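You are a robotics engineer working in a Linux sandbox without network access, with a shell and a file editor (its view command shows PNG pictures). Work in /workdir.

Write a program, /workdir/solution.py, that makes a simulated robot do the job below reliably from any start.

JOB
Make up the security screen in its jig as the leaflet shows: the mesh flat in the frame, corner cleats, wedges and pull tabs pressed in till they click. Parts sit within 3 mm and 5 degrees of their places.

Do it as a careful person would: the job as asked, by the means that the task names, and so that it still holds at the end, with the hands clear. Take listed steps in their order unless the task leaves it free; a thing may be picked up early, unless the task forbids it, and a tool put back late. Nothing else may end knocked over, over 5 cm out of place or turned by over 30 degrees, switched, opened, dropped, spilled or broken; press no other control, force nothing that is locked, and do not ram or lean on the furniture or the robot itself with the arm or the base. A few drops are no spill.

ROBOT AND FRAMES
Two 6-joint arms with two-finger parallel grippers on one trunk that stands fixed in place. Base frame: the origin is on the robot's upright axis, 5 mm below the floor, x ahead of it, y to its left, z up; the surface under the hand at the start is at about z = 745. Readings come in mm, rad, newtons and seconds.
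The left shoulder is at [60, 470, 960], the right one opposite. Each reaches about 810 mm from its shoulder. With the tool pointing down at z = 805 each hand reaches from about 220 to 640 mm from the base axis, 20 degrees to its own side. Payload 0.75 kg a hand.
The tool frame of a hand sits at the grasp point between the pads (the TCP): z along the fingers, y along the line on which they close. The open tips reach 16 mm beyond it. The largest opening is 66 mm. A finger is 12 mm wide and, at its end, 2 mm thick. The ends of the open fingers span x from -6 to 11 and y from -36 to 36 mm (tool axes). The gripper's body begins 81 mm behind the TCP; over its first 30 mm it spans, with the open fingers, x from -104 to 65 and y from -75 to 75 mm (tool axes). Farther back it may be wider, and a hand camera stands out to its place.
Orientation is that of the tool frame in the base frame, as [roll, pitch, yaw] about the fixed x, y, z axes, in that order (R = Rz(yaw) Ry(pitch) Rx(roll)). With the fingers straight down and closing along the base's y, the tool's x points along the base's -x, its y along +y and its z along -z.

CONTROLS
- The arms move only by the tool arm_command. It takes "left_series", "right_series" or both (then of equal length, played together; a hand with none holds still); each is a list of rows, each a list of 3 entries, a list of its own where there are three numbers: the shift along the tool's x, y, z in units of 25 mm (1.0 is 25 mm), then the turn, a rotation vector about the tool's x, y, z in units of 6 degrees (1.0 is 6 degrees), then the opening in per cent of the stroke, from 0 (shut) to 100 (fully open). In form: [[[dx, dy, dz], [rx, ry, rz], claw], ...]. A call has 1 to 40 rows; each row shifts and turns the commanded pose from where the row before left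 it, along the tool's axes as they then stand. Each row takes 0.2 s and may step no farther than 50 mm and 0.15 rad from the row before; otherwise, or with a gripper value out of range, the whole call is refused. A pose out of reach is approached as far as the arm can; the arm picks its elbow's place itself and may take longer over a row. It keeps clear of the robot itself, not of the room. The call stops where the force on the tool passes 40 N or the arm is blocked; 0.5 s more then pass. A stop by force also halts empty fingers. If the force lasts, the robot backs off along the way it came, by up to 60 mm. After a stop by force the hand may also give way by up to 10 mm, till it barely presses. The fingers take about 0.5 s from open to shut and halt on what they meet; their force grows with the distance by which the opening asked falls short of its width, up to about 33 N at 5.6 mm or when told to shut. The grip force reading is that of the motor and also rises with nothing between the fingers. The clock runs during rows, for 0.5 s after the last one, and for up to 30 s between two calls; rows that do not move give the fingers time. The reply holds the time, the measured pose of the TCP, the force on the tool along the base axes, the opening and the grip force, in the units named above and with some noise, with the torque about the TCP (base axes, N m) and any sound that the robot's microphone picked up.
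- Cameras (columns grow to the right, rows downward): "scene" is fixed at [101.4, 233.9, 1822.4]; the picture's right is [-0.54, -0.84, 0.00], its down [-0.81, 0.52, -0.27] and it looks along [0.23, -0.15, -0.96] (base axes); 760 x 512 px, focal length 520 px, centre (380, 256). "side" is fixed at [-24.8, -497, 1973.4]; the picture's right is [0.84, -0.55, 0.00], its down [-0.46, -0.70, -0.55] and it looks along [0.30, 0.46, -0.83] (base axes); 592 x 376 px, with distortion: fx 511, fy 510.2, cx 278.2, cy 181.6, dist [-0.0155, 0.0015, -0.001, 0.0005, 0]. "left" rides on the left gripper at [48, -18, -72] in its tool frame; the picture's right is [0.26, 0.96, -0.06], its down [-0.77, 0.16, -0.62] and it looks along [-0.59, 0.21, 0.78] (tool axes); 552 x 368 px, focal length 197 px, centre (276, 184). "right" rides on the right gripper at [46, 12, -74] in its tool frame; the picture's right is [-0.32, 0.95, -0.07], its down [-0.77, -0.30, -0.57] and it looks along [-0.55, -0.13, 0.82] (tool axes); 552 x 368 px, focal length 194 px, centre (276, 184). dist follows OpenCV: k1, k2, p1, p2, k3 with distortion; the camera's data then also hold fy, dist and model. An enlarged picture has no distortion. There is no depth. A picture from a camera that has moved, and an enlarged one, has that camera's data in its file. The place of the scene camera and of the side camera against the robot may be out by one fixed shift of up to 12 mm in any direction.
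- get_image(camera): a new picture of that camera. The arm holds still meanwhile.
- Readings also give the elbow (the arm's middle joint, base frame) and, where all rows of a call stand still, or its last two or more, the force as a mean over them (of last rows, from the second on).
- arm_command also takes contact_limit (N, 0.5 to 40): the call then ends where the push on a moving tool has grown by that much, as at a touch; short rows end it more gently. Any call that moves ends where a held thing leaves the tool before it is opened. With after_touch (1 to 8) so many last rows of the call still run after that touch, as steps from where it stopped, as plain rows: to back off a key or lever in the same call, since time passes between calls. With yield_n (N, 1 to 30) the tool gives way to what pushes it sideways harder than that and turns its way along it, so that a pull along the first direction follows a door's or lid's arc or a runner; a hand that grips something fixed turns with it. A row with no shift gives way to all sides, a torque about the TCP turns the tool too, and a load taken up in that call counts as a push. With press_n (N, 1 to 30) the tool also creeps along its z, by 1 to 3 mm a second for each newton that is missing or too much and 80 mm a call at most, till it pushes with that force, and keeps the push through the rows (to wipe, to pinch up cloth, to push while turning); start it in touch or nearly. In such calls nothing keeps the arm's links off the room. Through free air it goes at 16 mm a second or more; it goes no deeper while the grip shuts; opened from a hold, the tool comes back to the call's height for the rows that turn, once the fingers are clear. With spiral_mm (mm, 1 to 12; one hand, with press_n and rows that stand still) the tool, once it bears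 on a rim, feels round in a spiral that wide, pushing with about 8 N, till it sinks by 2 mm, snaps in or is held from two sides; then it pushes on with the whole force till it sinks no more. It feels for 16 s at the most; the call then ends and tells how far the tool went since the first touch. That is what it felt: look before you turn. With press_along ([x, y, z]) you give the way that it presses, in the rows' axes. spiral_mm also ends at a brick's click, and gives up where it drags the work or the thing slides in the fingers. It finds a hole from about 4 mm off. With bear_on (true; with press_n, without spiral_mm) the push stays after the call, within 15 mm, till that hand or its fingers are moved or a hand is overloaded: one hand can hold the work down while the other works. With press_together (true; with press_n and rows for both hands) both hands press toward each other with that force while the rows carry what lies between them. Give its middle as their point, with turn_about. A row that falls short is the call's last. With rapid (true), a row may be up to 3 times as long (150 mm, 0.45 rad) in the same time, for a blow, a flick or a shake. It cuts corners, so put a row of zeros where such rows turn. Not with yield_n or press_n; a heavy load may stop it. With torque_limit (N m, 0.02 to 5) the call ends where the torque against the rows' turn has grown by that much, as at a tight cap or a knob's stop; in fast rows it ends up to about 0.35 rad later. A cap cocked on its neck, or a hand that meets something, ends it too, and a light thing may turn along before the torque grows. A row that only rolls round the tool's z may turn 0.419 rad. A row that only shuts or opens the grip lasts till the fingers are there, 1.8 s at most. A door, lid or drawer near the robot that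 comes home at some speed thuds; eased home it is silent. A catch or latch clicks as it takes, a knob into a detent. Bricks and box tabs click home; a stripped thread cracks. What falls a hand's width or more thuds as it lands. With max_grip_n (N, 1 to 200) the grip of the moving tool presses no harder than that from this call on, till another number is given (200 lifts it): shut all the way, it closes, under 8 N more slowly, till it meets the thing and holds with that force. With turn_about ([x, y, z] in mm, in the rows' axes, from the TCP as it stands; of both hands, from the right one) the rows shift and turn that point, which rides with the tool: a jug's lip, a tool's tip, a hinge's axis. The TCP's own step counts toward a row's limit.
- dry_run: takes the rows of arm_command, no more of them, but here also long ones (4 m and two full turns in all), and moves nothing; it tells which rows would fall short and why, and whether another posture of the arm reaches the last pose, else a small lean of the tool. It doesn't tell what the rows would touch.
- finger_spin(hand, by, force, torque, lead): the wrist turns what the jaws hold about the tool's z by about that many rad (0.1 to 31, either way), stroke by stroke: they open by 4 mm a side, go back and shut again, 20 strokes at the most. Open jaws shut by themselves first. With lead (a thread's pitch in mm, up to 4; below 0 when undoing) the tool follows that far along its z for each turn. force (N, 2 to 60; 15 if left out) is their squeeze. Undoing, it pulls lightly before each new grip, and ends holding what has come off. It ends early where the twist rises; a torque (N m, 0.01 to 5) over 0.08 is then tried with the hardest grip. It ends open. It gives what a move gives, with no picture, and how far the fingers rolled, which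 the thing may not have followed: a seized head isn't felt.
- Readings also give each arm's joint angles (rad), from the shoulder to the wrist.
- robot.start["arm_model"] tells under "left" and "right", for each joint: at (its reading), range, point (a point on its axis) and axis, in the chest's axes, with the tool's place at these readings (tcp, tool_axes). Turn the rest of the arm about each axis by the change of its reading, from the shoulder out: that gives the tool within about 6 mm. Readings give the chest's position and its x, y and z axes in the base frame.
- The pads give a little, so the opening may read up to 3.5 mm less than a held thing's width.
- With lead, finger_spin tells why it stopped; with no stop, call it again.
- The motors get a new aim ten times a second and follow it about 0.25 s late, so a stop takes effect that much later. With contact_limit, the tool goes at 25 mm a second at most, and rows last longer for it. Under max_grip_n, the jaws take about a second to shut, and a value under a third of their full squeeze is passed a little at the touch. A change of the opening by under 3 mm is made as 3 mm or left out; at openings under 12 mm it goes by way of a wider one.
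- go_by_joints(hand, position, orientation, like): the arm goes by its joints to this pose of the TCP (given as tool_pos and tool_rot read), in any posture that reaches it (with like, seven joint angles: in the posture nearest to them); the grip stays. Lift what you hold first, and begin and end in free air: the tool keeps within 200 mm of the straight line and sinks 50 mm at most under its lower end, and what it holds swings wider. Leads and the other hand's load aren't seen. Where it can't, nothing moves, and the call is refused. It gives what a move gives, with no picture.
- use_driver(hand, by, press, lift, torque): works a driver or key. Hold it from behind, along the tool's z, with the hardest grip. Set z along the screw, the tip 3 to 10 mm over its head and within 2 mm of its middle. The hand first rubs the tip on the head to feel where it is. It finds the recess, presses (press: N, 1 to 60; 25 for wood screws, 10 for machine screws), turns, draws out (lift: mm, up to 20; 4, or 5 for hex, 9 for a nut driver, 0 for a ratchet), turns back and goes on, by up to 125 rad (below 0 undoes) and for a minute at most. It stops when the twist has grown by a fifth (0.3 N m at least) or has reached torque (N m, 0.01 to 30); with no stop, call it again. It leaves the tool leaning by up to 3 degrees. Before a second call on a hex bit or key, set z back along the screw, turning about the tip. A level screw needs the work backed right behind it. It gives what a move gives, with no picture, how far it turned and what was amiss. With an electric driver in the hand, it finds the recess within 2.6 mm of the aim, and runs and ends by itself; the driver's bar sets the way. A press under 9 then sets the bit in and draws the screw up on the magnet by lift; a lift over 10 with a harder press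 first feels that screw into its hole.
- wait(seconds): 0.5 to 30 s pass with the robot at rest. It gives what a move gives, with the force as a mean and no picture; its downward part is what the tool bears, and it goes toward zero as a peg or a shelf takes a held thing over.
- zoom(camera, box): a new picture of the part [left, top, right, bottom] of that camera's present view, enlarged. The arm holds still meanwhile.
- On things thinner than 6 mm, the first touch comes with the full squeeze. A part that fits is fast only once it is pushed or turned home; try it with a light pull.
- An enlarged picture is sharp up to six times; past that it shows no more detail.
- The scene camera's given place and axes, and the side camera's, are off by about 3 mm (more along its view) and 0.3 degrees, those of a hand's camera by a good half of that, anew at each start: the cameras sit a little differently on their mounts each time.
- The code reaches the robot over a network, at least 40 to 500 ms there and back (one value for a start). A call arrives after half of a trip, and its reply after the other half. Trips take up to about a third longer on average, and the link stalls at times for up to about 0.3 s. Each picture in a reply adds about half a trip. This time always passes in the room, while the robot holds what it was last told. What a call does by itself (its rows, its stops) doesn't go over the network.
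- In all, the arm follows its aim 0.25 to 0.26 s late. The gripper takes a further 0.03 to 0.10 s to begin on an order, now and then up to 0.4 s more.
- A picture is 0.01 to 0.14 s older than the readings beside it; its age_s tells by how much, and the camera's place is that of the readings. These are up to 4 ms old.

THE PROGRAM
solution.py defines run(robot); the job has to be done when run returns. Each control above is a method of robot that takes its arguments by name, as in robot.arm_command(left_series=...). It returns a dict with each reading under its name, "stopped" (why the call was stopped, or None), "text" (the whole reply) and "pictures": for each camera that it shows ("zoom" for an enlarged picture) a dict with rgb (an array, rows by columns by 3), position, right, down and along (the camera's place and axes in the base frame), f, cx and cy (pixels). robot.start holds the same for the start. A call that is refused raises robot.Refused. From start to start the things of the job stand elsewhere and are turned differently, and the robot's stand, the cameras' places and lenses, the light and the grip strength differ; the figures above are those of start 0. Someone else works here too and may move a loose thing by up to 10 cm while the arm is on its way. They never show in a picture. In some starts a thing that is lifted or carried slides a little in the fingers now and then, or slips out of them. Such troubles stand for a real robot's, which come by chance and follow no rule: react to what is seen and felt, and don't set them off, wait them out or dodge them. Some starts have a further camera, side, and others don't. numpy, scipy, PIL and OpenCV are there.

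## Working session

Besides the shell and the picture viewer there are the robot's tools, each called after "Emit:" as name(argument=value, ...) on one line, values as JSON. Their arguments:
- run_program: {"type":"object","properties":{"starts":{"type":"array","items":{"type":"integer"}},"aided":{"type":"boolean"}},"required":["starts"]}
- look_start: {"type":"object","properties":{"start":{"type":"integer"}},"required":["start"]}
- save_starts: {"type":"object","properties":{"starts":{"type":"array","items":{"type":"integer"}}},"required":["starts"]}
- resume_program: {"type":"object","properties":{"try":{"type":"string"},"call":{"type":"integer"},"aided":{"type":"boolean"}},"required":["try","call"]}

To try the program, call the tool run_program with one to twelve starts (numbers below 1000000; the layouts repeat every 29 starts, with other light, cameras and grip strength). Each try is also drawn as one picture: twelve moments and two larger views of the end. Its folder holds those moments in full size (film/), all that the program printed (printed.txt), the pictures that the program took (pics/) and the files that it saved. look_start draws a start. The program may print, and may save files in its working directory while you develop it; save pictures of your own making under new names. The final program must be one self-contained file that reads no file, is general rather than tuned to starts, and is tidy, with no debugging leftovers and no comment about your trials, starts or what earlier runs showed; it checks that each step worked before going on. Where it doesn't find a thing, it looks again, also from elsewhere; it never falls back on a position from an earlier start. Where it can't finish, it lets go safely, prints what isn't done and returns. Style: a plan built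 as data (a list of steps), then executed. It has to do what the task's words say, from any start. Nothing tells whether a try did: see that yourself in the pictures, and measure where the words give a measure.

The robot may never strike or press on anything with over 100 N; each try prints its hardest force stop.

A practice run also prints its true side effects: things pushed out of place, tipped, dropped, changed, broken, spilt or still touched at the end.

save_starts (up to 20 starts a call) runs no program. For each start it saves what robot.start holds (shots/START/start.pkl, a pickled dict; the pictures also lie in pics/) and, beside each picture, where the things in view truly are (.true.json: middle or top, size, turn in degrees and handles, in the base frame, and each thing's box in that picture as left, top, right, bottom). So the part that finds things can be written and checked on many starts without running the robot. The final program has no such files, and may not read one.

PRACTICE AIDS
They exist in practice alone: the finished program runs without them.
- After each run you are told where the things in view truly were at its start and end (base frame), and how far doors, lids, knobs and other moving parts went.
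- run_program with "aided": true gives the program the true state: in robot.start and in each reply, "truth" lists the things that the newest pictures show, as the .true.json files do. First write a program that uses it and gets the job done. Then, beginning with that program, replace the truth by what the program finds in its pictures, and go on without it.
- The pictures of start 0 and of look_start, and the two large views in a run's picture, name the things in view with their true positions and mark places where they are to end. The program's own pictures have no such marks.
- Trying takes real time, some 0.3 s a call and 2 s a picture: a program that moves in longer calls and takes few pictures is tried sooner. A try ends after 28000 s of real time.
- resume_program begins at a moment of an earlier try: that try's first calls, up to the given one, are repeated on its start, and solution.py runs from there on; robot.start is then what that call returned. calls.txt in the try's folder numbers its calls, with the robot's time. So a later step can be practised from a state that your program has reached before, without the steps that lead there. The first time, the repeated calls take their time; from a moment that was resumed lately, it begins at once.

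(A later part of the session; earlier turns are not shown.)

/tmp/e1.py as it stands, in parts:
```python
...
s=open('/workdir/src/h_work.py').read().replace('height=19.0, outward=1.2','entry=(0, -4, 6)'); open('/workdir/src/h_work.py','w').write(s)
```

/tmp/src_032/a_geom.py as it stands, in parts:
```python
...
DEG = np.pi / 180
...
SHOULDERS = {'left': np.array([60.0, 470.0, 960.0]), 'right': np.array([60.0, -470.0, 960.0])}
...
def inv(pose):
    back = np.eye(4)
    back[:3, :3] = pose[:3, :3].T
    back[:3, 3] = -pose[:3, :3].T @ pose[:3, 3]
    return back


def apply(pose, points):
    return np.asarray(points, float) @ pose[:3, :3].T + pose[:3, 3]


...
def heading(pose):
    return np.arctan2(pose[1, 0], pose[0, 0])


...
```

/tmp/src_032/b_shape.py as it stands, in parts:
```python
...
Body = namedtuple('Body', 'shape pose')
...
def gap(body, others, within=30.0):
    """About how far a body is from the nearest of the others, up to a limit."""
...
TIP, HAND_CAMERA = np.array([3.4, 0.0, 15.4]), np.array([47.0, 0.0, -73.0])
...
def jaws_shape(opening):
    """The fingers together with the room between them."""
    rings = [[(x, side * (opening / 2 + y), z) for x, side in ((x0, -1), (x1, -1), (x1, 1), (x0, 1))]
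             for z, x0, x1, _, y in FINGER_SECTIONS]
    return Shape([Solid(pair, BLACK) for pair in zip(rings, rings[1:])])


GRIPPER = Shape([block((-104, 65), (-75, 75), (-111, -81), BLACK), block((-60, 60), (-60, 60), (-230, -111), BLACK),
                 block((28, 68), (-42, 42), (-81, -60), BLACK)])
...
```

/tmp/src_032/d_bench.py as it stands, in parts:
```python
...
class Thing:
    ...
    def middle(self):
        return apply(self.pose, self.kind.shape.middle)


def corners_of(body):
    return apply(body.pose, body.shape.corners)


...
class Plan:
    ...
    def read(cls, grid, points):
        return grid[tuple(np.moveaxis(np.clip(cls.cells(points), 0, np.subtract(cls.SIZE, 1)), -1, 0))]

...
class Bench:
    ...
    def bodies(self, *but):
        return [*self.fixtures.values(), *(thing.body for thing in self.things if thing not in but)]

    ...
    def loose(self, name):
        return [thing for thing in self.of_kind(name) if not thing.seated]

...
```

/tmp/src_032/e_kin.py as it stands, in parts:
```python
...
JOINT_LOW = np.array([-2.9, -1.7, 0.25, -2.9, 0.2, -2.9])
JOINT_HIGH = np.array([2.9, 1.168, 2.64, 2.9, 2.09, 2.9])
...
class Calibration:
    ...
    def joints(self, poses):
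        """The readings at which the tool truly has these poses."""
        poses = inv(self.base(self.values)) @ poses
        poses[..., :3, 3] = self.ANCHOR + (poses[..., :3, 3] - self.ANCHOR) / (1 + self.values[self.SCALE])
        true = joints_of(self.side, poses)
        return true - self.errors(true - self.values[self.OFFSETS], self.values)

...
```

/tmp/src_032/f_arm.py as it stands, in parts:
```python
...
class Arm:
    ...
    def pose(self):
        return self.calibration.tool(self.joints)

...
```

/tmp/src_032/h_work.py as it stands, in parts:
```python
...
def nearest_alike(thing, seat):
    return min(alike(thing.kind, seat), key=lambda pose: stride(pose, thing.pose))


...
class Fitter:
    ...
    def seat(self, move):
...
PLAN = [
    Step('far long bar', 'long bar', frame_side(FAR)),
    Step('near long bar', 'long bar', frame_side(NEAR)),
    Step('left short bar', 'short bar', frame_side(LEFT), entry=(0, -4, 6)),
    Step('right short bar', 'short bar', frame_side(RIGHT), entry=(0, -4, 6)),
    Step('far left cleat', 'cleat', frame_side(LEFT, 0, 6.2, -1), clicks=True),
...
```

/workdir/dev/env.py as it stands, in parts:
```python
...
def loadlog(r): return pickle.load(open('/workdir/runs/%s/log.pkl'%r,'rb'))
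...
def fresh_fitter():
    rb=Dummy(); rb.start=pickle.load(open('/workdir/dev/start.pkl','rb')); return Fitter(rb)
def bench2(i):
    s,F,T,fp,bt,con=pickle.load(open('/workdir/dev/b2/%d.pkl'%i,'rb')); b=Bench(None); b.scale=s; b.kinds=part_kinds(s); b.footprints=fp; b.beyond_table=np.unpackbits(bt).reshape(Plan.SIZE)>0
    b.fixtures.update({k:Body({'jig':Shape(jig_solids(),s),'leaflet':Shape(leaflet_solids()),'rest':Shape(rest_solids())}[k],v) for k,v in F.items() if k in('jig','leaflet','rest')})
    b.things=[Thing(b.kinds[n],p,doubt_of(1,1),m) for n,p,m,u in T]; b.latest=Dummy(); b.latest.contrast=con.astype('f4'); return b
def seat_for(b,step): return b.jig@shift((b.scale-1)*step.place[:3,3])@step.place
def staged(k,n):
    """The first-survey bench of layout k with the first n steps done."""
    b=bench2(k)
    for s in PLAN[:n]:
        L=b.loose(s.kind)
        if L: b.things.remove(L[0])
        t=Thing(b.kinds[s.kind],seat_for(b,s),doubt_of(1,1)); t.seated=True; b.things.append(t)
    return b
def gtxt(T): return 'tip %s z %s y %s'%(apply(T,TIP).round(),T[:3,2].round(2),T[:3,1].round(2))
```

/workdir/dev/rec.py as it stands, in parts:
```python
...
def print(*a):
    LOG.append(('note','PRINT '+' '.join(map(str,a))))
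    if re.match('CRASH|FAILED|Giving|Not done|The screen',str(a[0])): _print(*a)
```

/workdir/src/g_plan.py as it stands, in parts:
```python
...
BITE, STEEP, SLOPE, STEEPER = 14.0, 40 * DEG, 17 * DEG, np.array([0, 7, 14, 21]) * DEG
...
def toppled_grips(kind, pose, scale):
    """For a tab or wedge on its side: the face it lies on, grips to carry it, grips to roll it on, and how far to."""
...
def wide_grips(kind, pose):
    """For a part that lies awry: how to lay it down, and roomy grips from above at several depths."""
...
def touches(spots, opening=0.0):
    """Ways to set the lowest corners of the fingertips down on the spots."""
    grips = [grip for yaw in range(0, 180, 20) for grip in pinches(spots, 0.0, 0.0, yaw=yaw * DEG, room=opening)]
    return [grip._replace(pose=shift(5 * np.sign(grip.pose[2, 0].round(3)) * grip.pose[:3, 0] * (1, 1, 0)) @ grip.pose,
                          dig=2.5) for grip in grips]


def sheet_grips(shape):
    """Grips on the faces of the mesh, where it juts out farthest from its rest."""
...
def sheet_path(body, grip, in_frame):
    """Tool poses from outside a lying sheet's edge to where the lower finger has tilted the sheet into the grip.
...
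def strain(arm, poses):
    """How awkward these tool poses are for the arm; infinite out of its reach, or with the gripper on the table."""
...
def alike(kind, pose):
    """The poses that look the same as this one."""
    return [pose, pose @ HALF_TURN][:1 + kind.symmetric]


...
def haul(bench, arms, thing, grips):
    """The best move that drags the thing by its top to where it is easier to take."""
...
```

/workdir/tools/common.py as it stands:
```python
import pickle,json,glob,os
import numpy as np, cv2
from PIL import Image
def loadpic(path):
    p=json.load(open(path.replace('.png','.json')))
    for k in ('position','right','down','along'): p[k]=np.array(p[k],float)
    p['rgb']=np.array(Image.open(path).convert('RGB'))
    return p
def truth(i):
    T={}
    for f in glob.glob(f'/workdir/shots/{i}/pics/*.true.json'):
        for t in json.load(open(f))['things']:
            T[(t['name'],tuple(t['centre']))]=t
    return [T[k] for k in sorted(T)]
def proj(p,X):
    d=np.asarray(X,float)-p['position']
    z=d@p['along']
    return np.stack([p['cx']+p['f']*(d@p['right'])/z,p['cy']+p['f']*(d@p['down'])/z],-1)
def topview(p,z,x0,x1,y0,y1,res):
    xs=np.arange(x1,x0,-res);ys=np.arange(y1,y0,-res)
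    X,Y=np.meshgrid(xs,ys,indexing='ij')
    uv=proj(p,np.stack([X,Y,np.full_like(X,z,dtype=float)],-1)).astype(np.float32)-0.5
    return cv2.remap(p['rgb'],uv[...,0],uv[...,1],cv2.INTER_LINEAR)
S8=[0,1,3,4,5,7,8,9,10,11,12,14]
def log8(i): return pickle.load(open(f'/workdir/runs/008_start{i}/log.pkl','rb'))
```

View /tmp/a.png

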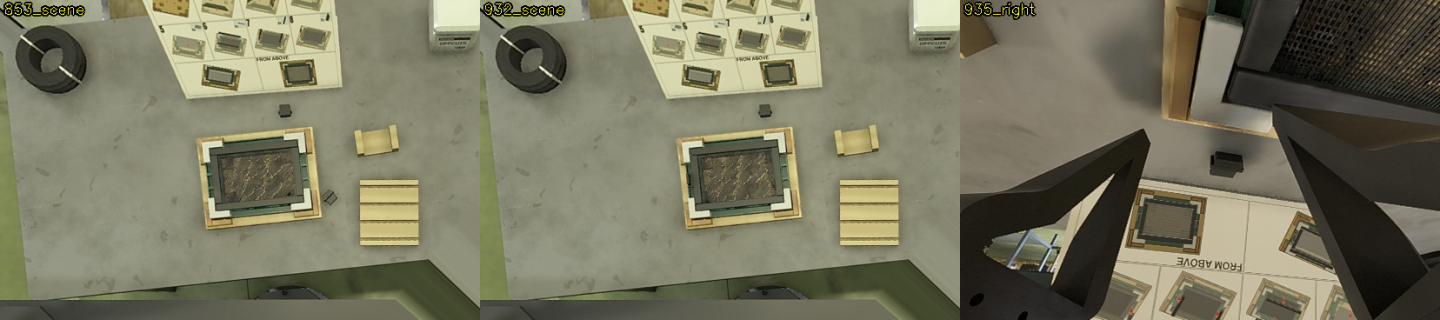

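```bash
cd /workdir && cat > /tmp/t5.py <<'E'
exec(open('/workdir/dev/env.py').read())
f=fresh_fitter()
for k in range(27):
    b=bench2(k); print(k,[(t.kind.name,*t.middle[:2].round().astype(int).tolist(),int(min(np.linalg.norm((t.middle-s)[:2]) for s in SHOULDERS.values()))) for t in b.things if min(np.linalg.norm((t.middle-s)[:2]) for s in SHOULDERS.values())>640],len(b.things))
b=staged(21,13); names=list(b.fixtures)+[t.kind.name for t in b.things]; B=b.bodies()
th=max(b.loose('tab'),key=lambda t:t.middle[0]); print(th.pose); kind=th.kind
th.pose=max(alike(kind,th.pose),key=lambda p:p[2,1]); face,carry,roll,nf=toppled_grips(kind,th.pose,b.scale)
spots, frame = [(*th.middle[:2], corners_of(th.body)[:, 2].max() - 1.5, 0)], inv(th.pose)
tops=[g._replace(pose=frame@g.pose) for g in touches(spots)]
for nm,g in (('carry',carry),('roll',roll),('wide',wide_grips(kind,th.pose)[1]),('tops',tops)):
    T=np.array([x.pose for x in g]); arm=f.arms[1]; s=strain(arm,th.pose@T); idx=np.argsort(s+[x.cost for x in g]); print(nm,(s<np.inf).sum())
    for i in idx[:5]:
        if s[i]==np.inf: break
        p=th.pose@T[i]; O=[(n,o) for n,o in zip(names,B) if n!='tab']
        print('  s %.1f c %.1f'%(s[i],g[i].cost),gtxt(p),min((round(float(gap(Body(GRIPPER,p),[o],8.)),1),n) for n,o in O),min((round(float(gap(Body(jaws_shape(round(g[i].opening+1)),p),[o],8.)),1),n) for n,o in O))
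print(haul(b,f.arms,th,wide_grips(kind,th.pose)[1]))
E
python3 /tmp/t5.py; ls shots | wc -l; ls shots | tr '\n' ' '
```

```text
0 [] 15
1 [] 14
2 [] 16
3 [('cleat', 571, 27, 676)] 15
4 [('short bar', 659, 153, 677)] 16
5 [] 16
6 [('long bar', 710, 403, 652)] 16
7 [('long bar', 728, 364, 676)] 15
8 [('long bar', 701, 457, 641)] 16
9 [('long wedge', 652, -120, 688)] 15
10 [('short wedge', 726, -394, 670)] 15
11 [('short wedge', 844, -483, 784)] 16
12 [('long wedge', 614, -148, 640)] 16
13 [('cleat', 612, -145, 640)] 15
14 [] 16
15 [] 16
16 [('long wedge', 668, -236, 651)] 16
17 [('short bar', 694, 290, 659)] 16
18 [] 16
19 [('short bar', 722, 271, 690)] 15
20 [] 16
21 [('tab', 652, -119, 687)] 16
22 [] 16
23 [('long bar', 617, 100, 668)] 16
24 [] 16
25 [] 16
26 [('long bar', 666, 177, 673)] 14
[[  -0.09    0.06    0.99  637.03]
 [   1.      0.01    0.09 -120.67]
 [  -0.01    1.     -0.06  749.98]
 [   0.      0.      0.      1.  ]]
carry 0
roll 0
wide 66
  s 0.7 c 2.3 tip [ 652. -119.  746.] z [ 0.65  0.05 -0.75] y [ 0.09 -1.    0.01] (-14.3, 'short wedge') (2.8, 'cleat')
  s 0.6 c 3.2 tip [ 652. -119.  750.] z [ 0.65  0.05 -0.75] y [ 0.09 -1.    0.01] (-14.4, 'short wedge') (5.9, 'cleat')
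  s 0.5 c 3.6 tip [ 652. -119.  747.] z [ 0.72  0.06 -0.69] y [-0.09  1.   -0.01] (-10.0, 'long wedge') (5.7, 'cleat')
  s 0.7 c 3.4 tip [ 652. -119.  746.] z [ 0.65  0.05 -0.75] y [ 0.09 -1.    0.01] (-14.3, 'short wedge') (2.8, 'cleat')
  s 0.9 c 3.2 tip [ 652. -119.  746.] z [ 0.65  0.05 -0.75] y [-0.09  1.   -0.01] (-10.4, 'long wedge') (8.0, 'board')
tops 22
  s 0.5 c 0.8 tip [ 655. -118.  758.] z [ 0.62  0.22 -0.75] y [ 0.34 -0.94 -0.  ] (-10.1, 'short wedge') (8.0, 'board')
  s 0.7 c 0.8 tip [ 655. -117.  758.] z [ 0.5   0.42 -0.75] y [ 0.64 -0.77 -0.  ] (-12.0, 'short wedge') (8.0, 'board')
  s 0.5 c 1.0 tip [ 654. -116.  759.] z [ 0.36  0.62 -0.69] y [ 0.87 -0.5  -0.  ] (0.8, 'jig') (7.3, 'cleat')
  s 0.7 c 1.0 tip [ 655. -119.  759.] z [ 0.72  0.   -0.69] y [-0. -1. -0.] (-14.6, 'short bar') (7.3, 'cleat')
  s 0.9 c 0.8 tip [ 654. -116.  758.] z [ 0.33  0.57 -0.75] y [ 0.87 -0.5  -0.  ] (6.1, 'jig') (8.0, 'board')
Move(cost=np.float64(9.188690769470892), arm=<__main__.Arm object at 0x7ff0dd38a350>, thing=<__main__.Thing object at 0x7ff0dcf31a30>, grip=Grip(pose=array([[ 0.61, -0.57,  0.54, -7.4 ],
       [ 0.69,  0.05, -0.73, 18.32],
       [ 0.39,  0.82,  0.42,  8.71],
       [ 0.  ,  0.  ,  0.  ,  1.  ]]), width=0.0, opening=0.0, depth=0.0, cost=0.8301234567901234, dig=2.5, square=array([[   0.38,    0.87,    0.33,  645.6 ],
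       [   0.65,   -0.5 ,    0.57, -130.34],
       [   0.66,   -0.  ,   -0.75,  767.75],
       [   0.  ,    0.  ,    0.  ,    1.  ]]), steeper=(0.0, 0.0)), goal=array([[  -0.09,    0.06,    0.99,  637.03],
       [   1.  ,    0.01,    0.09, -210.67],
       [  -0.01,    1.  ,   -0.06,  749.98],
       [   0.  ,    0.  ,    0.  ,    1.  ]]), manner='haul')
15
0 1 10 11 12 13 14 2 3 4 5 6 7 8 9 
```

```bash
cd /workdir && cat > /tmp/t6.py <<'E'
exec(open('/workdir/dev/env.py').read())
for d in sorted(glob.glob('/workdir/runs/025_*'))+sorted(glob.glob('/workdir/runs/026_*')):
    r=os.path.basename(d)
    try: L=loadlog(r)
    except Exception as e: continue
    last={}; tools=[]; out=[]; near={}
    for l in L:
        if l[0]!='call' or not isinstance(l[4],dict): continue
        R=l[4]
        for h in('left','right'):
            if h+'_tool_pos' in R:
                p=np.array(R[h+'_tool_pos'])
                for n,(q,_) in last.items():
                    if np.linalg.norm((p-q)[:2])<135 and p[2]<q[2]+45: near[n]=True
        T=R.get('truth')
        if not T: continue
        if not out and not last: pass
        for t in (T if isinstance(T,list) else T.items()):
            if isinstance(t,dict): n=t['name']; q=np.array(t.get('middle') or t.get('top')); y=t.get('turn',0)
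            else: n,v=t[0],t[1:]; v=np.hstack([np.ravel(x) for x in (v[0] if len(v)==1 else v) if x is not None]); q=v[:3].astype(float); y=v[3] if len(v)>3 else 0
            if n in last and not near.get(n) and np.linalg.norm(q-last[n][0])>15: out.append('%d %s %s->%s %s->%s'%(l[1],n,last[n][0].round(),q.round(),last[n][1],y))
            if n not in last or np.linalg.norm(q-last[n][0])>15 : near[n]=n in last and near.get(n)
            last[n]=(q,y)
    print(r,out[:3],flush=True)
E
timeout 500 python3 /tmp/t6.py 2>&1 | cut -c1-260
```

```text
Traceback (most recent call last):
  File "/tmp/t6.py", line 21, in <module>
    if n in last and not near.get(n) and np.linalg.norm(q-last[n][0])>15: out.append('%d %s %s->%s %s->%s'%(l[1],n,last[n][0].round(),q.round(),last[n][1],y))
                                                        ~^~~~~~~~~~~
TypeError: unsupported operand type(s) for -: 'NoneType' and 'NoneType'
```

```bash
cd /workdir; cat dev/rec.py dev/dbg.py dev/drop.py dev/mid.py; cat tools/show.py
```

```text
import pickle,traceback,time
CAP=1700
SIDE=open('side.bin','w+b')
class Lazy:
    def __init__(s,b): SIDE.seek(0,2); s.a,s.n=SIDE.tell(),len(b); SIDE.write(b.tobytes())
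    def __reduce__(s): SIDE.seek(s.a); return np.frombuffer,(SIDE.read(s.n),'u1')
_run=run; _match=match; LOG=[]
SHAPES={}; LASTPIC=[0]; _vi=View.__init__; _wo=View.woven
def vinit(s,*a,**k): _vi(s,*a,**k); s.n=LASTPIC[0]; s.wov=None
def woven(s,*a): v=_wo(s,*a); v.wov=a; return v
View.__init__=vinit; View.woven=woven; _si=Shape.__init__
def sinit(s,solids,scale=1.0): _si(s,solids,scale); s.key=len(SHAPES); SHAPES[s.key]=([tuple(x) for x in solids],scale)
Shape.__init__=sinit; LOG.append(('shapes',SHAPES))
def match(sights,bodies,pivot,doubt):
    m=_match(sights,bodies,pivot,doubt); t=twist_between(np.eye(4),m.motion,pivot); B=lambda bs:[(b.shape.key,b.pose.astype('f4')) for b in bs]
    who=[f.name for f in traceback.extract_stack()[:-1] if f.name not in('new','<genexpr>')]
    LOG.append(('match','.'.join(who[-2:]),m.share,m.count,t,([(v.n,v.wov,v.pose.copy(),B(o)) for v,o in sights],B(bodies),np.array(pivot),doubt.copy()),m.score)); return m
class Rec:
    def __init__(s,r): s.r=r; s.start=r.start; s.Refused=r.Refused; s.n=0; LOG.append(('start',s.strip(r.start)))
    def strip(s,r):
        d=dict(r)
        if d.get('pictures'): d['pictures']={k:{a:(Lazy(cv2.imencode('.png',np.asarray(b))[1]) if a=='rgb' else b) for a,b in p.items()} for k,p in d['pictures'].items()}
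        return d
    def __getattr__(s,name):
        def call(**k):
            if s.n>CAP: raise SystemExit('call cap')
            s.n+=1; LASTPIC[0]=s.n; who=[f.name for f in traceback.extract_stack()[-10:-1]]
            try: r=getattr(s.r,name)(**k)
            except s.r.Refused as e: LOG.append(('call',s.n,name,k,str(e),who)); raise
            LOG.append(('call',s.n,name,k,s.strip(r),who)); return r
        return call
def run(robot):
    try: _run(Rec(robot))
    except Exception: print('CRASH',traceback.format_exc(limit=-2)[-420:])
    finally:
        with open('log.pkl','wb') as fh: p=pickle.Pickler(fh); p.fast=True; p.dump(LOG)
        SIDE.truncate(0)

_print=print
def print(*a):
    LOG.append(('note','PRINT '+' '.join(map(str,a))))
    if re.match('CRASH|FAILED|Giving|Not done|The screen',str(a[0])): _print(*a)
import pickle,os
np.set_printoptions(linewidth=200,suppress=True,precision=1)
def note(*a): LOG.append(('note',' '.join(str(x) for x in a)))
def tw(a,b,about=None):
    t=twist_between(a,b,about); return np.r_[t[:3],t[3:]/DEG]
_arr=Arm.arrive
def arrive(s,pose,*a,**k):
    _arr(s,pose,*a,**k); LOG.append(('move','arrive %s lag %s'%(tw(pose,s.pose),((joints_of(s.side,s.aim)-s.joints)*1000).round().astype(int))))
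Arm.arrive=arrive
_gl=Arm.glide
def glide(s,step,*a,**k):
    p=shift(step)@s.pose; r=_gl(s,step,*a,**k); LOG.append(('move','glide %s err %s'%(step,tw(p,s.pose)))); return r
Arm.glide=glide
def save_state(f):
    b=f.bench
    A=[({k:v for k,v in vars(a).items() if k not in('robot','calibration','load')},vars(a.calibration),a in f.parked,a in f.calibrated) for a in f.arms]
    T=[{**vars(t),'kind':t.kind.name} for t in b.things]
    LOG.append(('state',pickle.dumps((A,T,(b.footprints,np.packbits(b.beyond_table),b.earlier.tones.astype('f2')),b.scale,{k:v.pose for k,v in b.fixtures.items()}))))
def load_state(f,blob):
    A,T,fp,s,F=pickle.loads(blob)
    b=f.bench
    if isinstance(fp,tuple):
        fp,bt,tn=fp; b.beyond_table=np.unpackbits(bt).reshape(Plan.SIZE)>0; b.earlier=Plan.__new__(Plan); b.earlier.tones=tn.astype('f4')
    b.footprints=fp; b.scale=s; b.kinds=part_kinds(s)
    b.fixtures.update({k:Body({'jig':Shape(jig_solids(),s),'leaflet':Shape(leaflet_solids()),'rest':Shape(rest_solids())}[k],v) for k,v in F.items() if k in('jig','leaflet','rest')})
    b.things=[]
    for d in T:
        t=Thing(None,None,None); vars(t).update(d); t.kind=b.kinds[t.kind]; b.things.append(t)
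    for a,(v,c,p,k) in zip(f.arms,A):
        vars(a).update(v); vars(a.calibration).update(c)
        if p: f.parked.add(a)
        if k: f.calibrated.add(a)
RESUME=[]; LAST=99
_co=Fitter.carry_out; _init=Fitter.__init__
def init(f,robot):
    _init(f,robot); f.skip=0
    if robot.start['time']>1:
        for run_ in RESUME:
            t=None
            for l in pickle.load(open('/workdir/runs/%s/log.pkl'%run_,'rb')):
                if l[0]=='call' and isinstance(l[4],dict): t,n=l[4].get('time'),l[1]
                if l[0]=='state' and t and abs(t-robot.start['time'])<.15 and not f.skip: load_state(f,l[1]); f.skip=sum(t.seated for t in f.bench.things); robot.n=n
        assert f.skip,'no state'
def carry_out(f,step):
    k=[s.title for s in PLAN].index(step.title)
    if k<f.skip or k>LAST: return
    note('STEP',k,step.title); _co(f,step); save_state(f)
Fitter.carry_out=carry_out; Fitter.__init__=init
def logged(cls,name,fmt):
    old=getattr(cls,name)
    def new(s,*a,**k):
        try: r=old(s,*a,**k)
        except Trouble as e: note('  !',name,e); raise
        note('  ',name,fmt(s,r,*a)); return r
    setattr(cls,name,new)
def seat_of(f): return f.bench.jig@shift((f.bench.scale-1)*f.step.place[:3,3])@f.step.place
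def off(f,t):
    g=nearest_alike(t,seat_of(f)); return tw(np.eye(4),inv(g)@t.pose,t.kind.shape.middle)
def gtxt(m): return '%s cost %.1f at %s z %s'%(m.arm.side,m.cost,apply(m.grip.pose,TIP),np.degrees(np.arcsin(m.grip.pose[:2,2])).round())
for n in ('seat','spread'): logged(Fitter,n,lambda f,r,m:'%s off %s click %s'%(gtxt(m),off(f,m.thing),m.thing.clicked))
for n in ('relay','haul','tumble','rescue'): logged(Fitter,n,lambda f,r,m:'%s to %s'%(gtxt(m),m.thing.middle))
logged(Fitter,'pick',lambda f,r,m:'w %.1f in hand %s'%(m.arm.width,tw(np.eye(4),m.grip.pose@m.arm.load_in_tool,apply(m.grip.pose,TIP))))
logged(Fitter,'touch',lambda f,r,*a:'%.1f'%r)
logged(Fitter,'lower',lambda f,r,m,*a:'%s'%tw(np.eye(4),inv(m.goal)@m.arm.pose@m.arm.load_in_tool,m.thing.kind.shape.middle))
logged(Fitter,'inspect',lambda f,r,a,t:'%s'%off(f,t))
logged(Fitter,'watch_sheet',lambda f,r,t:'%s %s'%(off(f,t),np.array(misfit(t,seat_of(f)))))
logged(Fitter,'survey',lambda f,r,*a:' '.join('%s%.1f%s%s'%(''.join(w[0] for w in t.kind.name.split())+'?'*bool(t.unclear),t.merit,t.middle.round().astype(int),'' if t.pose[2,2]>.95 else '/%d'%np.degrees(np.arccos(t.pose[2,2]))) for t in f.bench.things if not t.seated and t.kind.name==f.step.kind))
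logged(Arm,'press',lambda a,r,F:'%s %s'%(F,r))
def true_of(t):
    for l in LOG[::-1]:
        if l[0]=='call' and isinstance(l[4],dict) and l[4].get('pictures'):
            T=[(np.linalg.norm(np.array(x['centre'])-t.middle),k,x) for k,x in enumerate(l[4].get('truth',[])) if t.kind.name.split()[-1] in x['name'] and 'board' not in x['name'] and 'rest' not in x['name']]
            if not T: return ''
            x=min(T)[2]; return 'TRUE d%s tilt %d vs %.0f'%((np.array(x['centre'])-t.middle).round().astype(int),x['tilt'],np.degrees(np.arccos(min(1,t.pose[2,2]))))
logged(Fitter,'watch_load',lambda f,r,a,*x:true_of(a.load))
logged(Fitter,'review',lambda f,r,a,t,s:'%s %s %s'%(r,off(f,t),true_of(t)))
RNG=np.random.default_rng(); DROPS=Counter([RNG.choice(['long wedge','short wedge']),RNG.choice(['cleat','tab'])])
_pick=Fitter.pick; _send=Arm.send
def pick(f,move):
    t=move.thing; move.arm.fuse=None
    if DROPS[t.kind.name]>0 and not getattr(f,'dropped',None)==f.step.title and (t.pose[2,2]>.9 or t.kind.name=='tab'): move.arm.fuse=int(RNG.integers(3,32)); Arm.f=f
    _pick(f,move)
def send(a,aims,touching=False):
    if a.load and getattr(a,'fuse',None):
        if len(aims)>=a.fuse:
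            n,a.fuse=a.fuse,None; _send(a,aims[:n],touching); t,a.load=a.load,None; DROPS[t.kind.name]-=1; a.f.dropped=a.f.step.title
            a.opening=a.width+12; _send(a,(aims+aims[-1:]*3)[n:n+3],touching); note('   DROP',a.tip); a.grip(0); raise Lost(t,'slipped out of the fingers')
        a.fuse-=len(aims)
    return _send(a,aims,touching)
Fitter.pick=pick; Arm.send=send
def init(f,robot):
    n=0
    for l in pickle.load(open('/workdir/runs/%s/log.pkl'%MID[0],'rb')):
        if l[0]=='start': robot.start={**robot.start,'pictures':{k:{**p,'rgb':cv2.imdecode(p['rgb'],1)} for k,p in l[1]['pictures'].items()}}; first={**l[1],'pictures':robot.start['pictures']}
        if l[0]=='call': n=l[1]
        if l[0]=='state' and n<=MID[1]: blob=l[1]
    now,robot.start=robot.start,first; _init(f,robot)
    load_state(f,blob); f.skip=sum(t.seated for t in f.bench.things); robot.n=MID[1]; f.parked=set(); f.calibrated=set(f.arms)
    for a in f.arms: a.note(now); a.lose_aim()
Fitter.__init__=init
import pickle,sys,numpy as np,glob
np.set_printoptions(linewidth=200,suppress=True,precision=1)
L=pickle.load(open(glob.glob('/workdir/runs/%s*/log.pkl'%sys.argv[1])[0] if '_' not in sys.argv[1] else '/workdir/runs/%s/log.pkl'%sys.argv[1],'rb')); a,b=(int(x) for x in (sys.argv[2:4] or (0,99999))); n=0; mode=sys.argv[4] if len(sys.argv)>4 else 'nm'
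for l in L:
    if l[0]=='call': n=l[1]
    if not a<=n<=b: continue
    if l[0]=='note' and 'n' in mode or l[0]=='move' and 'v' in mode: print(n,l[1])
    if l[0]=='state' and 's' in mode: print(n,'state')
    if l[0]=='match' and 'm' in mode: print(n,'  ',l[1],'%.2f/%d'%l[2:4],np.r_[l[4][:3],np.degrees(l[4][3:])])
    if l[0]=='call':
        r=l[4]
        if isinstance(r,str): print(n,'REFUSED',l[2],r); continue
        extra=[t for t in r['text'].split('\n') if not t.startswith(('left_','right_','chest','time','stops so far','left joints allow','right joints allow'))] if l[2] in('arm_command','go_by_joints') else []
        if extra or r.get('stopped'): print(n,l[2],r.get('stopped'),extra)
        if 'c' in mode and l[2]=='arm_command':
            h='left' if 'left_series' in l[3] else 'right'; print(n,'.'.join(l[5][-4:-1]),h[0],len(l[3][h+'_series']),r['time'],r[h+'_tool_pos'],'F',r[h+'_force'],'w',r[h+'_grip_width'])
```

```bash
cd /workdir && sed -i "s/t.get('middle') or t.get('top')/t['centre']/; s/t.get('turn',0)/t.get('turn',t.get('yaw'))/" /tmp/t6.py && timeout 500 python3 /tmp/t6.py 2>&1 | cut -c1-240
```

```text
025_start101 ['1 long frame bar [629. 203. 742.]->[524. 201. 742.] -116.0->67.0', '1 short frame bar [462. 268. 742.]->[372. 239. 742.] -108.0->-87.0', '1 corner cleat [322. 388. 742.]->[308. 174. 742.] 19.0->178.0']
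025_start87 ['1 long frame bar [675. 393. 752.]->[510. 473. 752.] 54.0->-66.0', '1 short frame bar [364. 419. 752.]->[299. 354. 752.] -74.0->-75.0', '1 corner cleat [291. 573. 753.]->[224. 391. 753.] 123.0->1.0']
025_start88 ['1 long frame bar [493. 303. 748.]->[668. 284. 748.] -98.0->-92.0', '1 short frame bar [563. 285. 748.]->[376. 269. 748.] 74.0->-73.0', '1 corner cleat [348. 444. 748.]->[380.  41. 748.] 139.0->116.0']
025_start89 ['1 long frame bar [558. 411. 739.]->[471. 357. 739.] 94.0->94.0', '1 short frame bar [372. 389. 739.]->[315. 331. 739.] -70.0->-75.0', '1 corner cleat [254. 313. 740.]->[251. 171. 740.] -76.0->22.0']
025_start90 ['1 long frame bar [632. 350. 756.]->[398. 356. 756.] -99.0->74.0', '1 short frame bar [506. 390. 756.]->[325. 328. 756.] 74.0->-113.0', '1 corner cleat [315. 549. 757.]->[579.  29. 757.] -100.0->59.0']
025_start91 ['1 long frame bar [470. 408. 744.]->[583. 329. 744.] 97.0->-83.0', '1 short frame bar [675. 153. 744.]->[390. 325. 744.] -81.0->-112.0', '1 corner cleat [ 334. -138.  745.]->[362. 144. 745.] 22.0->30.0']
025_start92 ['1 long frame bar [448. 195. 746.]->[505. 220. 746.] -101.0->80.0', '1 short frame bar [573. 142. 746.]->[634. 198. 746.] 93.0->-77.0', '1 corner cleat [428.  47. 746.]->[388. 247. 746.] -55.0->-97.0']
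025_start93 ['1 long frame bar [717. 412. 749.]->[358. 385. 749.] 21.0->85.0', '1 short frame bar [440. 340. 749.]->[495. 377. 749.] 99.0->102.0', '1 corner cleat [268. 486. 750.]->[284. 388. 750.] -76.0->-62.0']
025_start95 ['1 long frame bar [570. 437. 743.]->[700. 468. 743.] -93.0->-61.0', '1 short frame bar [505. 291. 743.]->[398. 334. 743.] 86.0->-84.0', '1 corner cleat [345. 523. 744.]->[337. 365. 744.] -177.0->-119.0']
025_start96 ['1 long frame bar [465. 392. 743.]->[628. 418. 743.] 105.0->-92.0', '1 short frame bar [550. 469. 743.]->[371. 507. 743.] 94.0->106.0', '1 corner cleat [268. 503. 744.]->[389. 299. 744.] -48.0->-87.0']
025_start98 ['1 long frame bar [642. 349. 742.]->[406. 342. 742.] 55.0->84.0', '1 short frame bar [478. 296. 742.]->[549. 399. 742.] -83.0->-87.0', '1 corner cleat [ 335. -135.  743.]->[320. 298. 743.] 41.0->-75.0']
025_start99 ['1 long frame bar [654. 300. 742.]->[356. 318. 742.] -107.0->89.0', '1 short frame bar [425. 299. 742.]->[526. 304. 742.] -98.0->-78.0', '1 corner cleat [320. 479. 743.]->[296. 316. 743.] 169.0->-110.0']
026_start117 ['1 long frame bar [493. 303. 748.]->[668. 284. 748.] -98.0->-92.0', '1 short frame bar [563. 285. 748.]->[376. 269. 748.] 74.0->-73.0', '1 corner cleat [348. 444. 748.]->[380.  41. 748.] 139.0->116.0']
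026_start118 ['1 long frame bar [558. 411. 739.]->[471. 357. 739.] 94.0->94.0', '1 short frame bar [372. 389. 739.]->[315. 331. 739.] -70.0->-75.0', '1 corner cleat [254. 313. 740.]->[251. 171. 740.] -76.0->22.0']
026_start120 ['1 long frame bar [470. 408. 744.]->[583. 329. 744.] 97.0->-83.0', '1 short frame bar [675. 153. 744.]->[390. 325. 744.] -81.0->-112.0', '1 corner cleat [ 334. -138.  745.]->[362. 144. 745.] 22.0->30.0']
026_start121 ['1 long frame bar [448. 195. 746.]->[505. 220. 746.] -101.0->79.0', '1 short frame bar [573. 142. 746.]->[634. 198. 746.] 93.0->-77.0', '1 corner cleat [428.  47. 746.]->[388. 247. 746.] -55.0->-97.0']
026_start123 ['1 long frame bar [736. 373. 748.]->[609. 249. 748.] -104.0->-91.0', '1 short frame bar [539. 334. 748.]->[469. 275. 748.] -85.0->-94.0', '1 corner cleat [457. 420. 749.]->[377. 320. 749.] 173.0->94.0']
026_start124 ['1 long frame bar [570. 437. 743.]->[700. 468. 743.] -93.0->-61.0', '1 short frame bar [505. 291. 743.]->[398. 334. 743.] 86.0->-84.0', '1 corner cleat [345. 523. 744.]->[337. 365. 744.] -177.0->-119.0']
026_start125 ['1 long frame bar [465. 392. 743.]->[628. 418. 743.] 105.0->-92.0', '1 short frame bar [550. 469. 743.]->[371. 507. 743.] 94.0->106.0', '1 corner cleat [268. 503. 744.]->[389. 299. 744.] -48.0->-87.0']
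026_start126 ['1 long frame bar [403. 147. 751.]->[474. 289. 751.] -94.0->-97.0', '1 short frame bar [528. 226. 751.]->[609. 137. 751.] 76.0->-98.0', '1 corner cleat [352. -36. 752.]->[321. 174. 752.] -60.0->162.0']
026_start127 ['1 long frame bar [642. 349. 742.]->[406. 341. 742.] 55.0->84.0', '1 short frame bar [478. 296. 742.]->[549. 399. 742.] -83.0->-87.0', '1 corner cleat [ 335. -135.  743.]->[320. 298. 743.] 41.0->-75.0']
026_start128 ['1 long frame bar [654. 300. 742.]->[356. 318. 742.] -107.0->89.0', '1 short frame bar [425. 299. 742.]->[526. 304. 742.] -98.0->-78.0', '1 corner cleat [320. 479. 743.]->[296. 316. 743.] 169.0->-110.0']
026_start129 ['1 long frame bar [511. 313. 750.]->[438. 332. 750.] -89.0->-86.0', '1 short frame bar [617. 254. 750.]->[381. 292. 750.] -69.0->-84.0', '1 corner cleat [309. 463. 751.]->[ 623. -141.  751.] 97.0->-43.0']
026_start130 ['1 long frame bar [629. 203. 742.]->[524. 201. 742.] -116.0->67.0', '1 short frame bar [462. 268. 742.]->[372. 239. 742.] -108.0->-87.0', '1 corner cleat [322. 388. 742.]->[308. 174. 742.] 19.0->178.0']
```

```bash
cd /workdir && cat > tools/moved.py <<'E'
exec(open('/workdir/dev/env.py').read())
for d in [d for r in sys.argv[1:] for d in sorted(glob.glob('/workdir/runs/%s_*'%r))]:
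    r=os.path.basename(d)
    try: L=loadlog(r)
    except Exception as e: continue
    last=None; tools=[]; out=[]
    for l in L:
        if l[0]!='call' or not isinstance(l[4],dict): continue
        R=l[4]; tools+=[R[h+'_tool_pos'] for h in('left','right') if h+'_tool_pos' in R and R[h+'_tool_pos'][2]<800]
        if l[2]!='get_image' or l[3]['camera']!='scene' or not R.get('truth'): continue
        T=[(t['name'],np.array(t['centre']),t.get('turn',t.get('yaw'))) for t in R['truth']]
        if last:
            gone=[a for a in last if not any(a[0]==c[0] and np.linalg.norm(a[1]-c[1])<12 for c in T)]; new=[c for c in T if not any(a[0]==c[0] and np.linalg.norm(a[1]-c[1])<12 for a in last)]
            for a in gone:
                if not any(np.linalg.norm((a[1]-p)[:2])<125 for p in tools): out+=['%d %s %s %s->%s %s'%(l[1],a[0],a[1],a[2],c[1],c[2]) for c in new if c[0]==a[0] and np.linalg.norm(a[1]-c[1])<130]
        last=T; tools=[]
    if out: print(r,out,flush=True)
E
timeout 550 python3 tools/moved.py 025 026 028 2>&1 | cut -c1-260
```

```text
025_start88 ['191 short mesh wedge [ 353. -105.  748.] 37.0->[326. -41. 747.] 47.0']
025_start92 ['450 corner cleat [388. 247. 746.] -97.0->[434. 208. 746.] -97.0']
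025_start93 ['92 short frame bar [440. 340. 749.] 99.0->[391. 340. 749.] 75.0', '92 short frame bar [440. 340. 749.] 99.0->[428. 323. 749.] 74.0', '92 short frame bar [495. 377. 749.] 102.0->[391. 340. 749.] 75.0', '92 short frame bar [495. 377. 749.] 102.0->[
026_start117 ['41 long frame bar [493. 303. 748.] -98.0->[447. 254. 748.] -98.0']
026_start123 ['124 pull tab [502. 171. 747.] -153.0->[539. 146. 747.] -177.0']
026_start128 ['66 corner cleat [349.  34. 743.] -119.0->[300.  71. 743.] -121.0']
028_start151 ['116 short frame bar [440. 341. 749.] 99.0->[397. 341. 749.] 73.0', '116 short frame bar [440. 341. 749.] 99.0->[432. 323. 749.] 72.0', '116 short frame bar [495. 377. 749.] 102.0->[397. 341. 749.] 73.0', '116 short frame bar [495. 377. 749.] 102
028_start155 ['347 corner cleat [321. 174. 752.] 162.0->[393. 141. 752.] 162.0']
```

```bash
cd /workdir && cat > /tmp/t7.py <<'E'
exec(open('/workdir/dev/env.py').read())
f=fresh_fitter(); arm=f.arms[1]
for k in map(int,sys.argv[1:]):
    b=staged(k,8); th=b.loose('mesh')[0]; seat=nearest_alike(th,seat_for(b,PLAN[8])); names=list(b.fixtures)+[t.kind.name for t in b.things]; O=[(n,o) for n,o in zip(names,b.bodies()) if n!='mesh']
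    print(k,th.middle[:2].round(),round(heading(th.pose)/DEG),seat[:2,3].round(),round(heading(seat)/DEG))
    for g in sheet_grips(th.kind.shape):
        tip=apply(g.pose,TIP); w=th.pose@g.pose; hd=np.arctan2(g.pose[1,2],g.pose[0,2])/DEG
        if tip[0]>-60 or tip[1]<-10 or not -55<hd<-10 or w[2,1]<0 or g.cost>1: continue
        out=[]
        for body,inf in((th.body,False),(Body(th.kind.shape,seat),True)):
            o=[]
            for e in STEEPER:
                P=np.array(sheet_path(body,g._replace(steeper=(e,e)),inf)); s=strain(arm,P)
                if s.max()==np.inf:
                    J=arm.calibration.joints(P); i=s.argmax(); j=(np.minimum(J-JOINT_LOW,JOINT_HIGH-J)/(0.4,0.17,0.45,1.4,0.25,0.6))[i].argmin(); o.append('p%dj%d'%(i,j)); continue
                G=min((round(float(gap(Body(GRIPPER,p),[x],8.)-6)),n) for p in P for n,x in O); F=min((round(float(gap(Body(jaws_shape(28 if inf else 44),p),[x],8.)+1)),n) for p in P for n,x in O)
                o.append('%.1f'%s.max()+('G'+G[1][:5] if G[0]<0 else '')+('F'+F[1][:5] if F[0]<0 else ''))
            out.append(' '.join(o))
        print('  tip',tip[:2].round(),'swing %.0f'%hd,'c %.1f'%g.cost,' | '.join(out))
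E
python3 /tmp/t7.py 2 10 20 23
```

```text
2 [ 618. -221.] 119 [475.  74.] 97
  tip [-78.  -4.] swing -18 c 0.3 p0j1 p0j1 p0j1 p0j1 | 0.2 0.0 0.0 0.0
  tip [-78.  20.] swing -18 c 0.1 p0j1 p0j1 p0j1 p0j1 | 0.2 0.1 0.0 0.0
  tip [-80.  16.] swing -35 c 0.6 p3j1 1.7 0.6 0.5 | 1.8Fcleat 3.5Fcleat 3.3Fcleat 1.4Fcleat
  tip [-78.  44.] swing -18 c 0.1 p0j1 p0j1 p0j1 p0j1 | 0.3Fcleat 0.1Fcleat 0.0Fcleat 0.0Fcleat
  tip [-80.  41.] swing -35 c 0.3 0.5 0.1 0.0 0.0 | 2.5Fcleat p1j4 p0j4 p0j4
  tip [-82.  38.] swing -50 c 1.0 0.0 0.0 0.0 0.0 | p0j3 p0j4 p0j4 p0j4
  tip [-62.  52.] swing -40 c 0.5 0.0 0.0 0.0 0.0 | p1j4 p0j4 p0j4 p0j4
10 [ 583. -426.] 117 [ 515. -114.] 91
  tip [-75.  -4.] swing -18 c 0.3 p0j1 p0j1 p0j1 p0j1 | 0.1 0.0 0.0 0.0
  tip [-75.  19.] swing -18 c 0.1 p0j1 p0j1 p0j1 p0j1 | 0.1 0.0 0.0 0.0
  tip [-77.  15.] swing -35 c 0.6 p3j1 2.0 0.3 0.0 | 0.7Fcleat 0.5Fcleat 0.2Fcleat 0.3Fcleat
  tip [-75.  43.] swing -18 c 0.1 p0j1 p0j1 p0j1 2.2 | 0.1Fcleat 0.1Fcleat 0.0Fcleat 0.0Fcleat
  tip [-77.  39.] swing -35 c 0.3 1.6 0.2 0.0 0.0 | 0.8Fcleat 0.6Fcleat 0.2Fcleat 0.4Fcleat
  tip [-79.  36.] swing -50 c 1.0 0.0 0.0 0.0 0.0 | p0j3 p2j3 p1j4 p0j4
20 [ 517. -497.] 127 [ 440. -169.] 94
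  tip [-78.  -4.] swing -18 c 0.3 p0j1 p0j1 p0j1 p0j1 | 0.0 0.0 0.0 0.0
  tip [-78.  20.] swing -18 c 0.1 p0j1 p0j1 p0j1 p0j1 | 0.1 0.0 0.0 0.0
  tip [-80.  16.] swing -35 c 0.6 p0j1 p3j1 2.0 0.2 | 0.6Fcleat 0.5Fcleat 0.2Fcleat 0.1Fcleat
  tip [-78.  44.] swing -18 c 0.1 p0j1 p0j1 p0j1 p0j1 | 0.1Fcleat 0.1Fcleat 0.0Fcleat 0.0Fcleat
  tip [-80.  41.] swing -35 c 0.3 p3j1 p4j1 0.4 0.0 | 1.0Fcleat 0.8Fcleat 0.5Fcleat 0.4Fcleat
  tip [-62.  52.] swing -40 c 0.5 0.6 0.0 0.0 0.0 | 2.2Fcleat 1.8Fcleat 1.2Fcleat 0.9Fcleat
23 [ 626. -298.] 124 [481. -50.] 97
  tip [-70.  -4.] swing -18 c 0.3 p0j1 p0j1 p0j1 p0j1 | 0.1 0.0 0.0 0.0
  tip [-72.  -8.] swing -35 c 1.0 p0j1 p0j1 p0j1 p0j1 | 0.7 0.4 0.2 0.2
  tip [-70.  18.] swing -18 c 0.1 p0j1 p0j1 p0j1 p0j1 | 0.1 0.1 0.0 0.0
  tip [-72.  14.] swing -35 c 0.6 p0j1 p0j1 p0j1 p0j1 | 0.8Fcleat 0.5Fcleat 0.3Fcleat 0.4Fcleat
  tip [-70.  40.] swing -18 c 0.1 p0j1 p0j1 p0j1 p0j1 | 0.2Fcleat 0.1Fcleat 0.0Fcleat 0.0Fcleat
  tip [-72.  36.] swing -35 c 0.3 p0j1 p0j1 p0j1 1.9 | 0.9Fcleat 0.6Fcleat 0.4Fcleat 0.6Fcleat
  tip [-74.  34.] swing -50 c 0.9 0.4 0.1 0.0 0.0 | p0j3 p2j3 p1j4 p0j4
```

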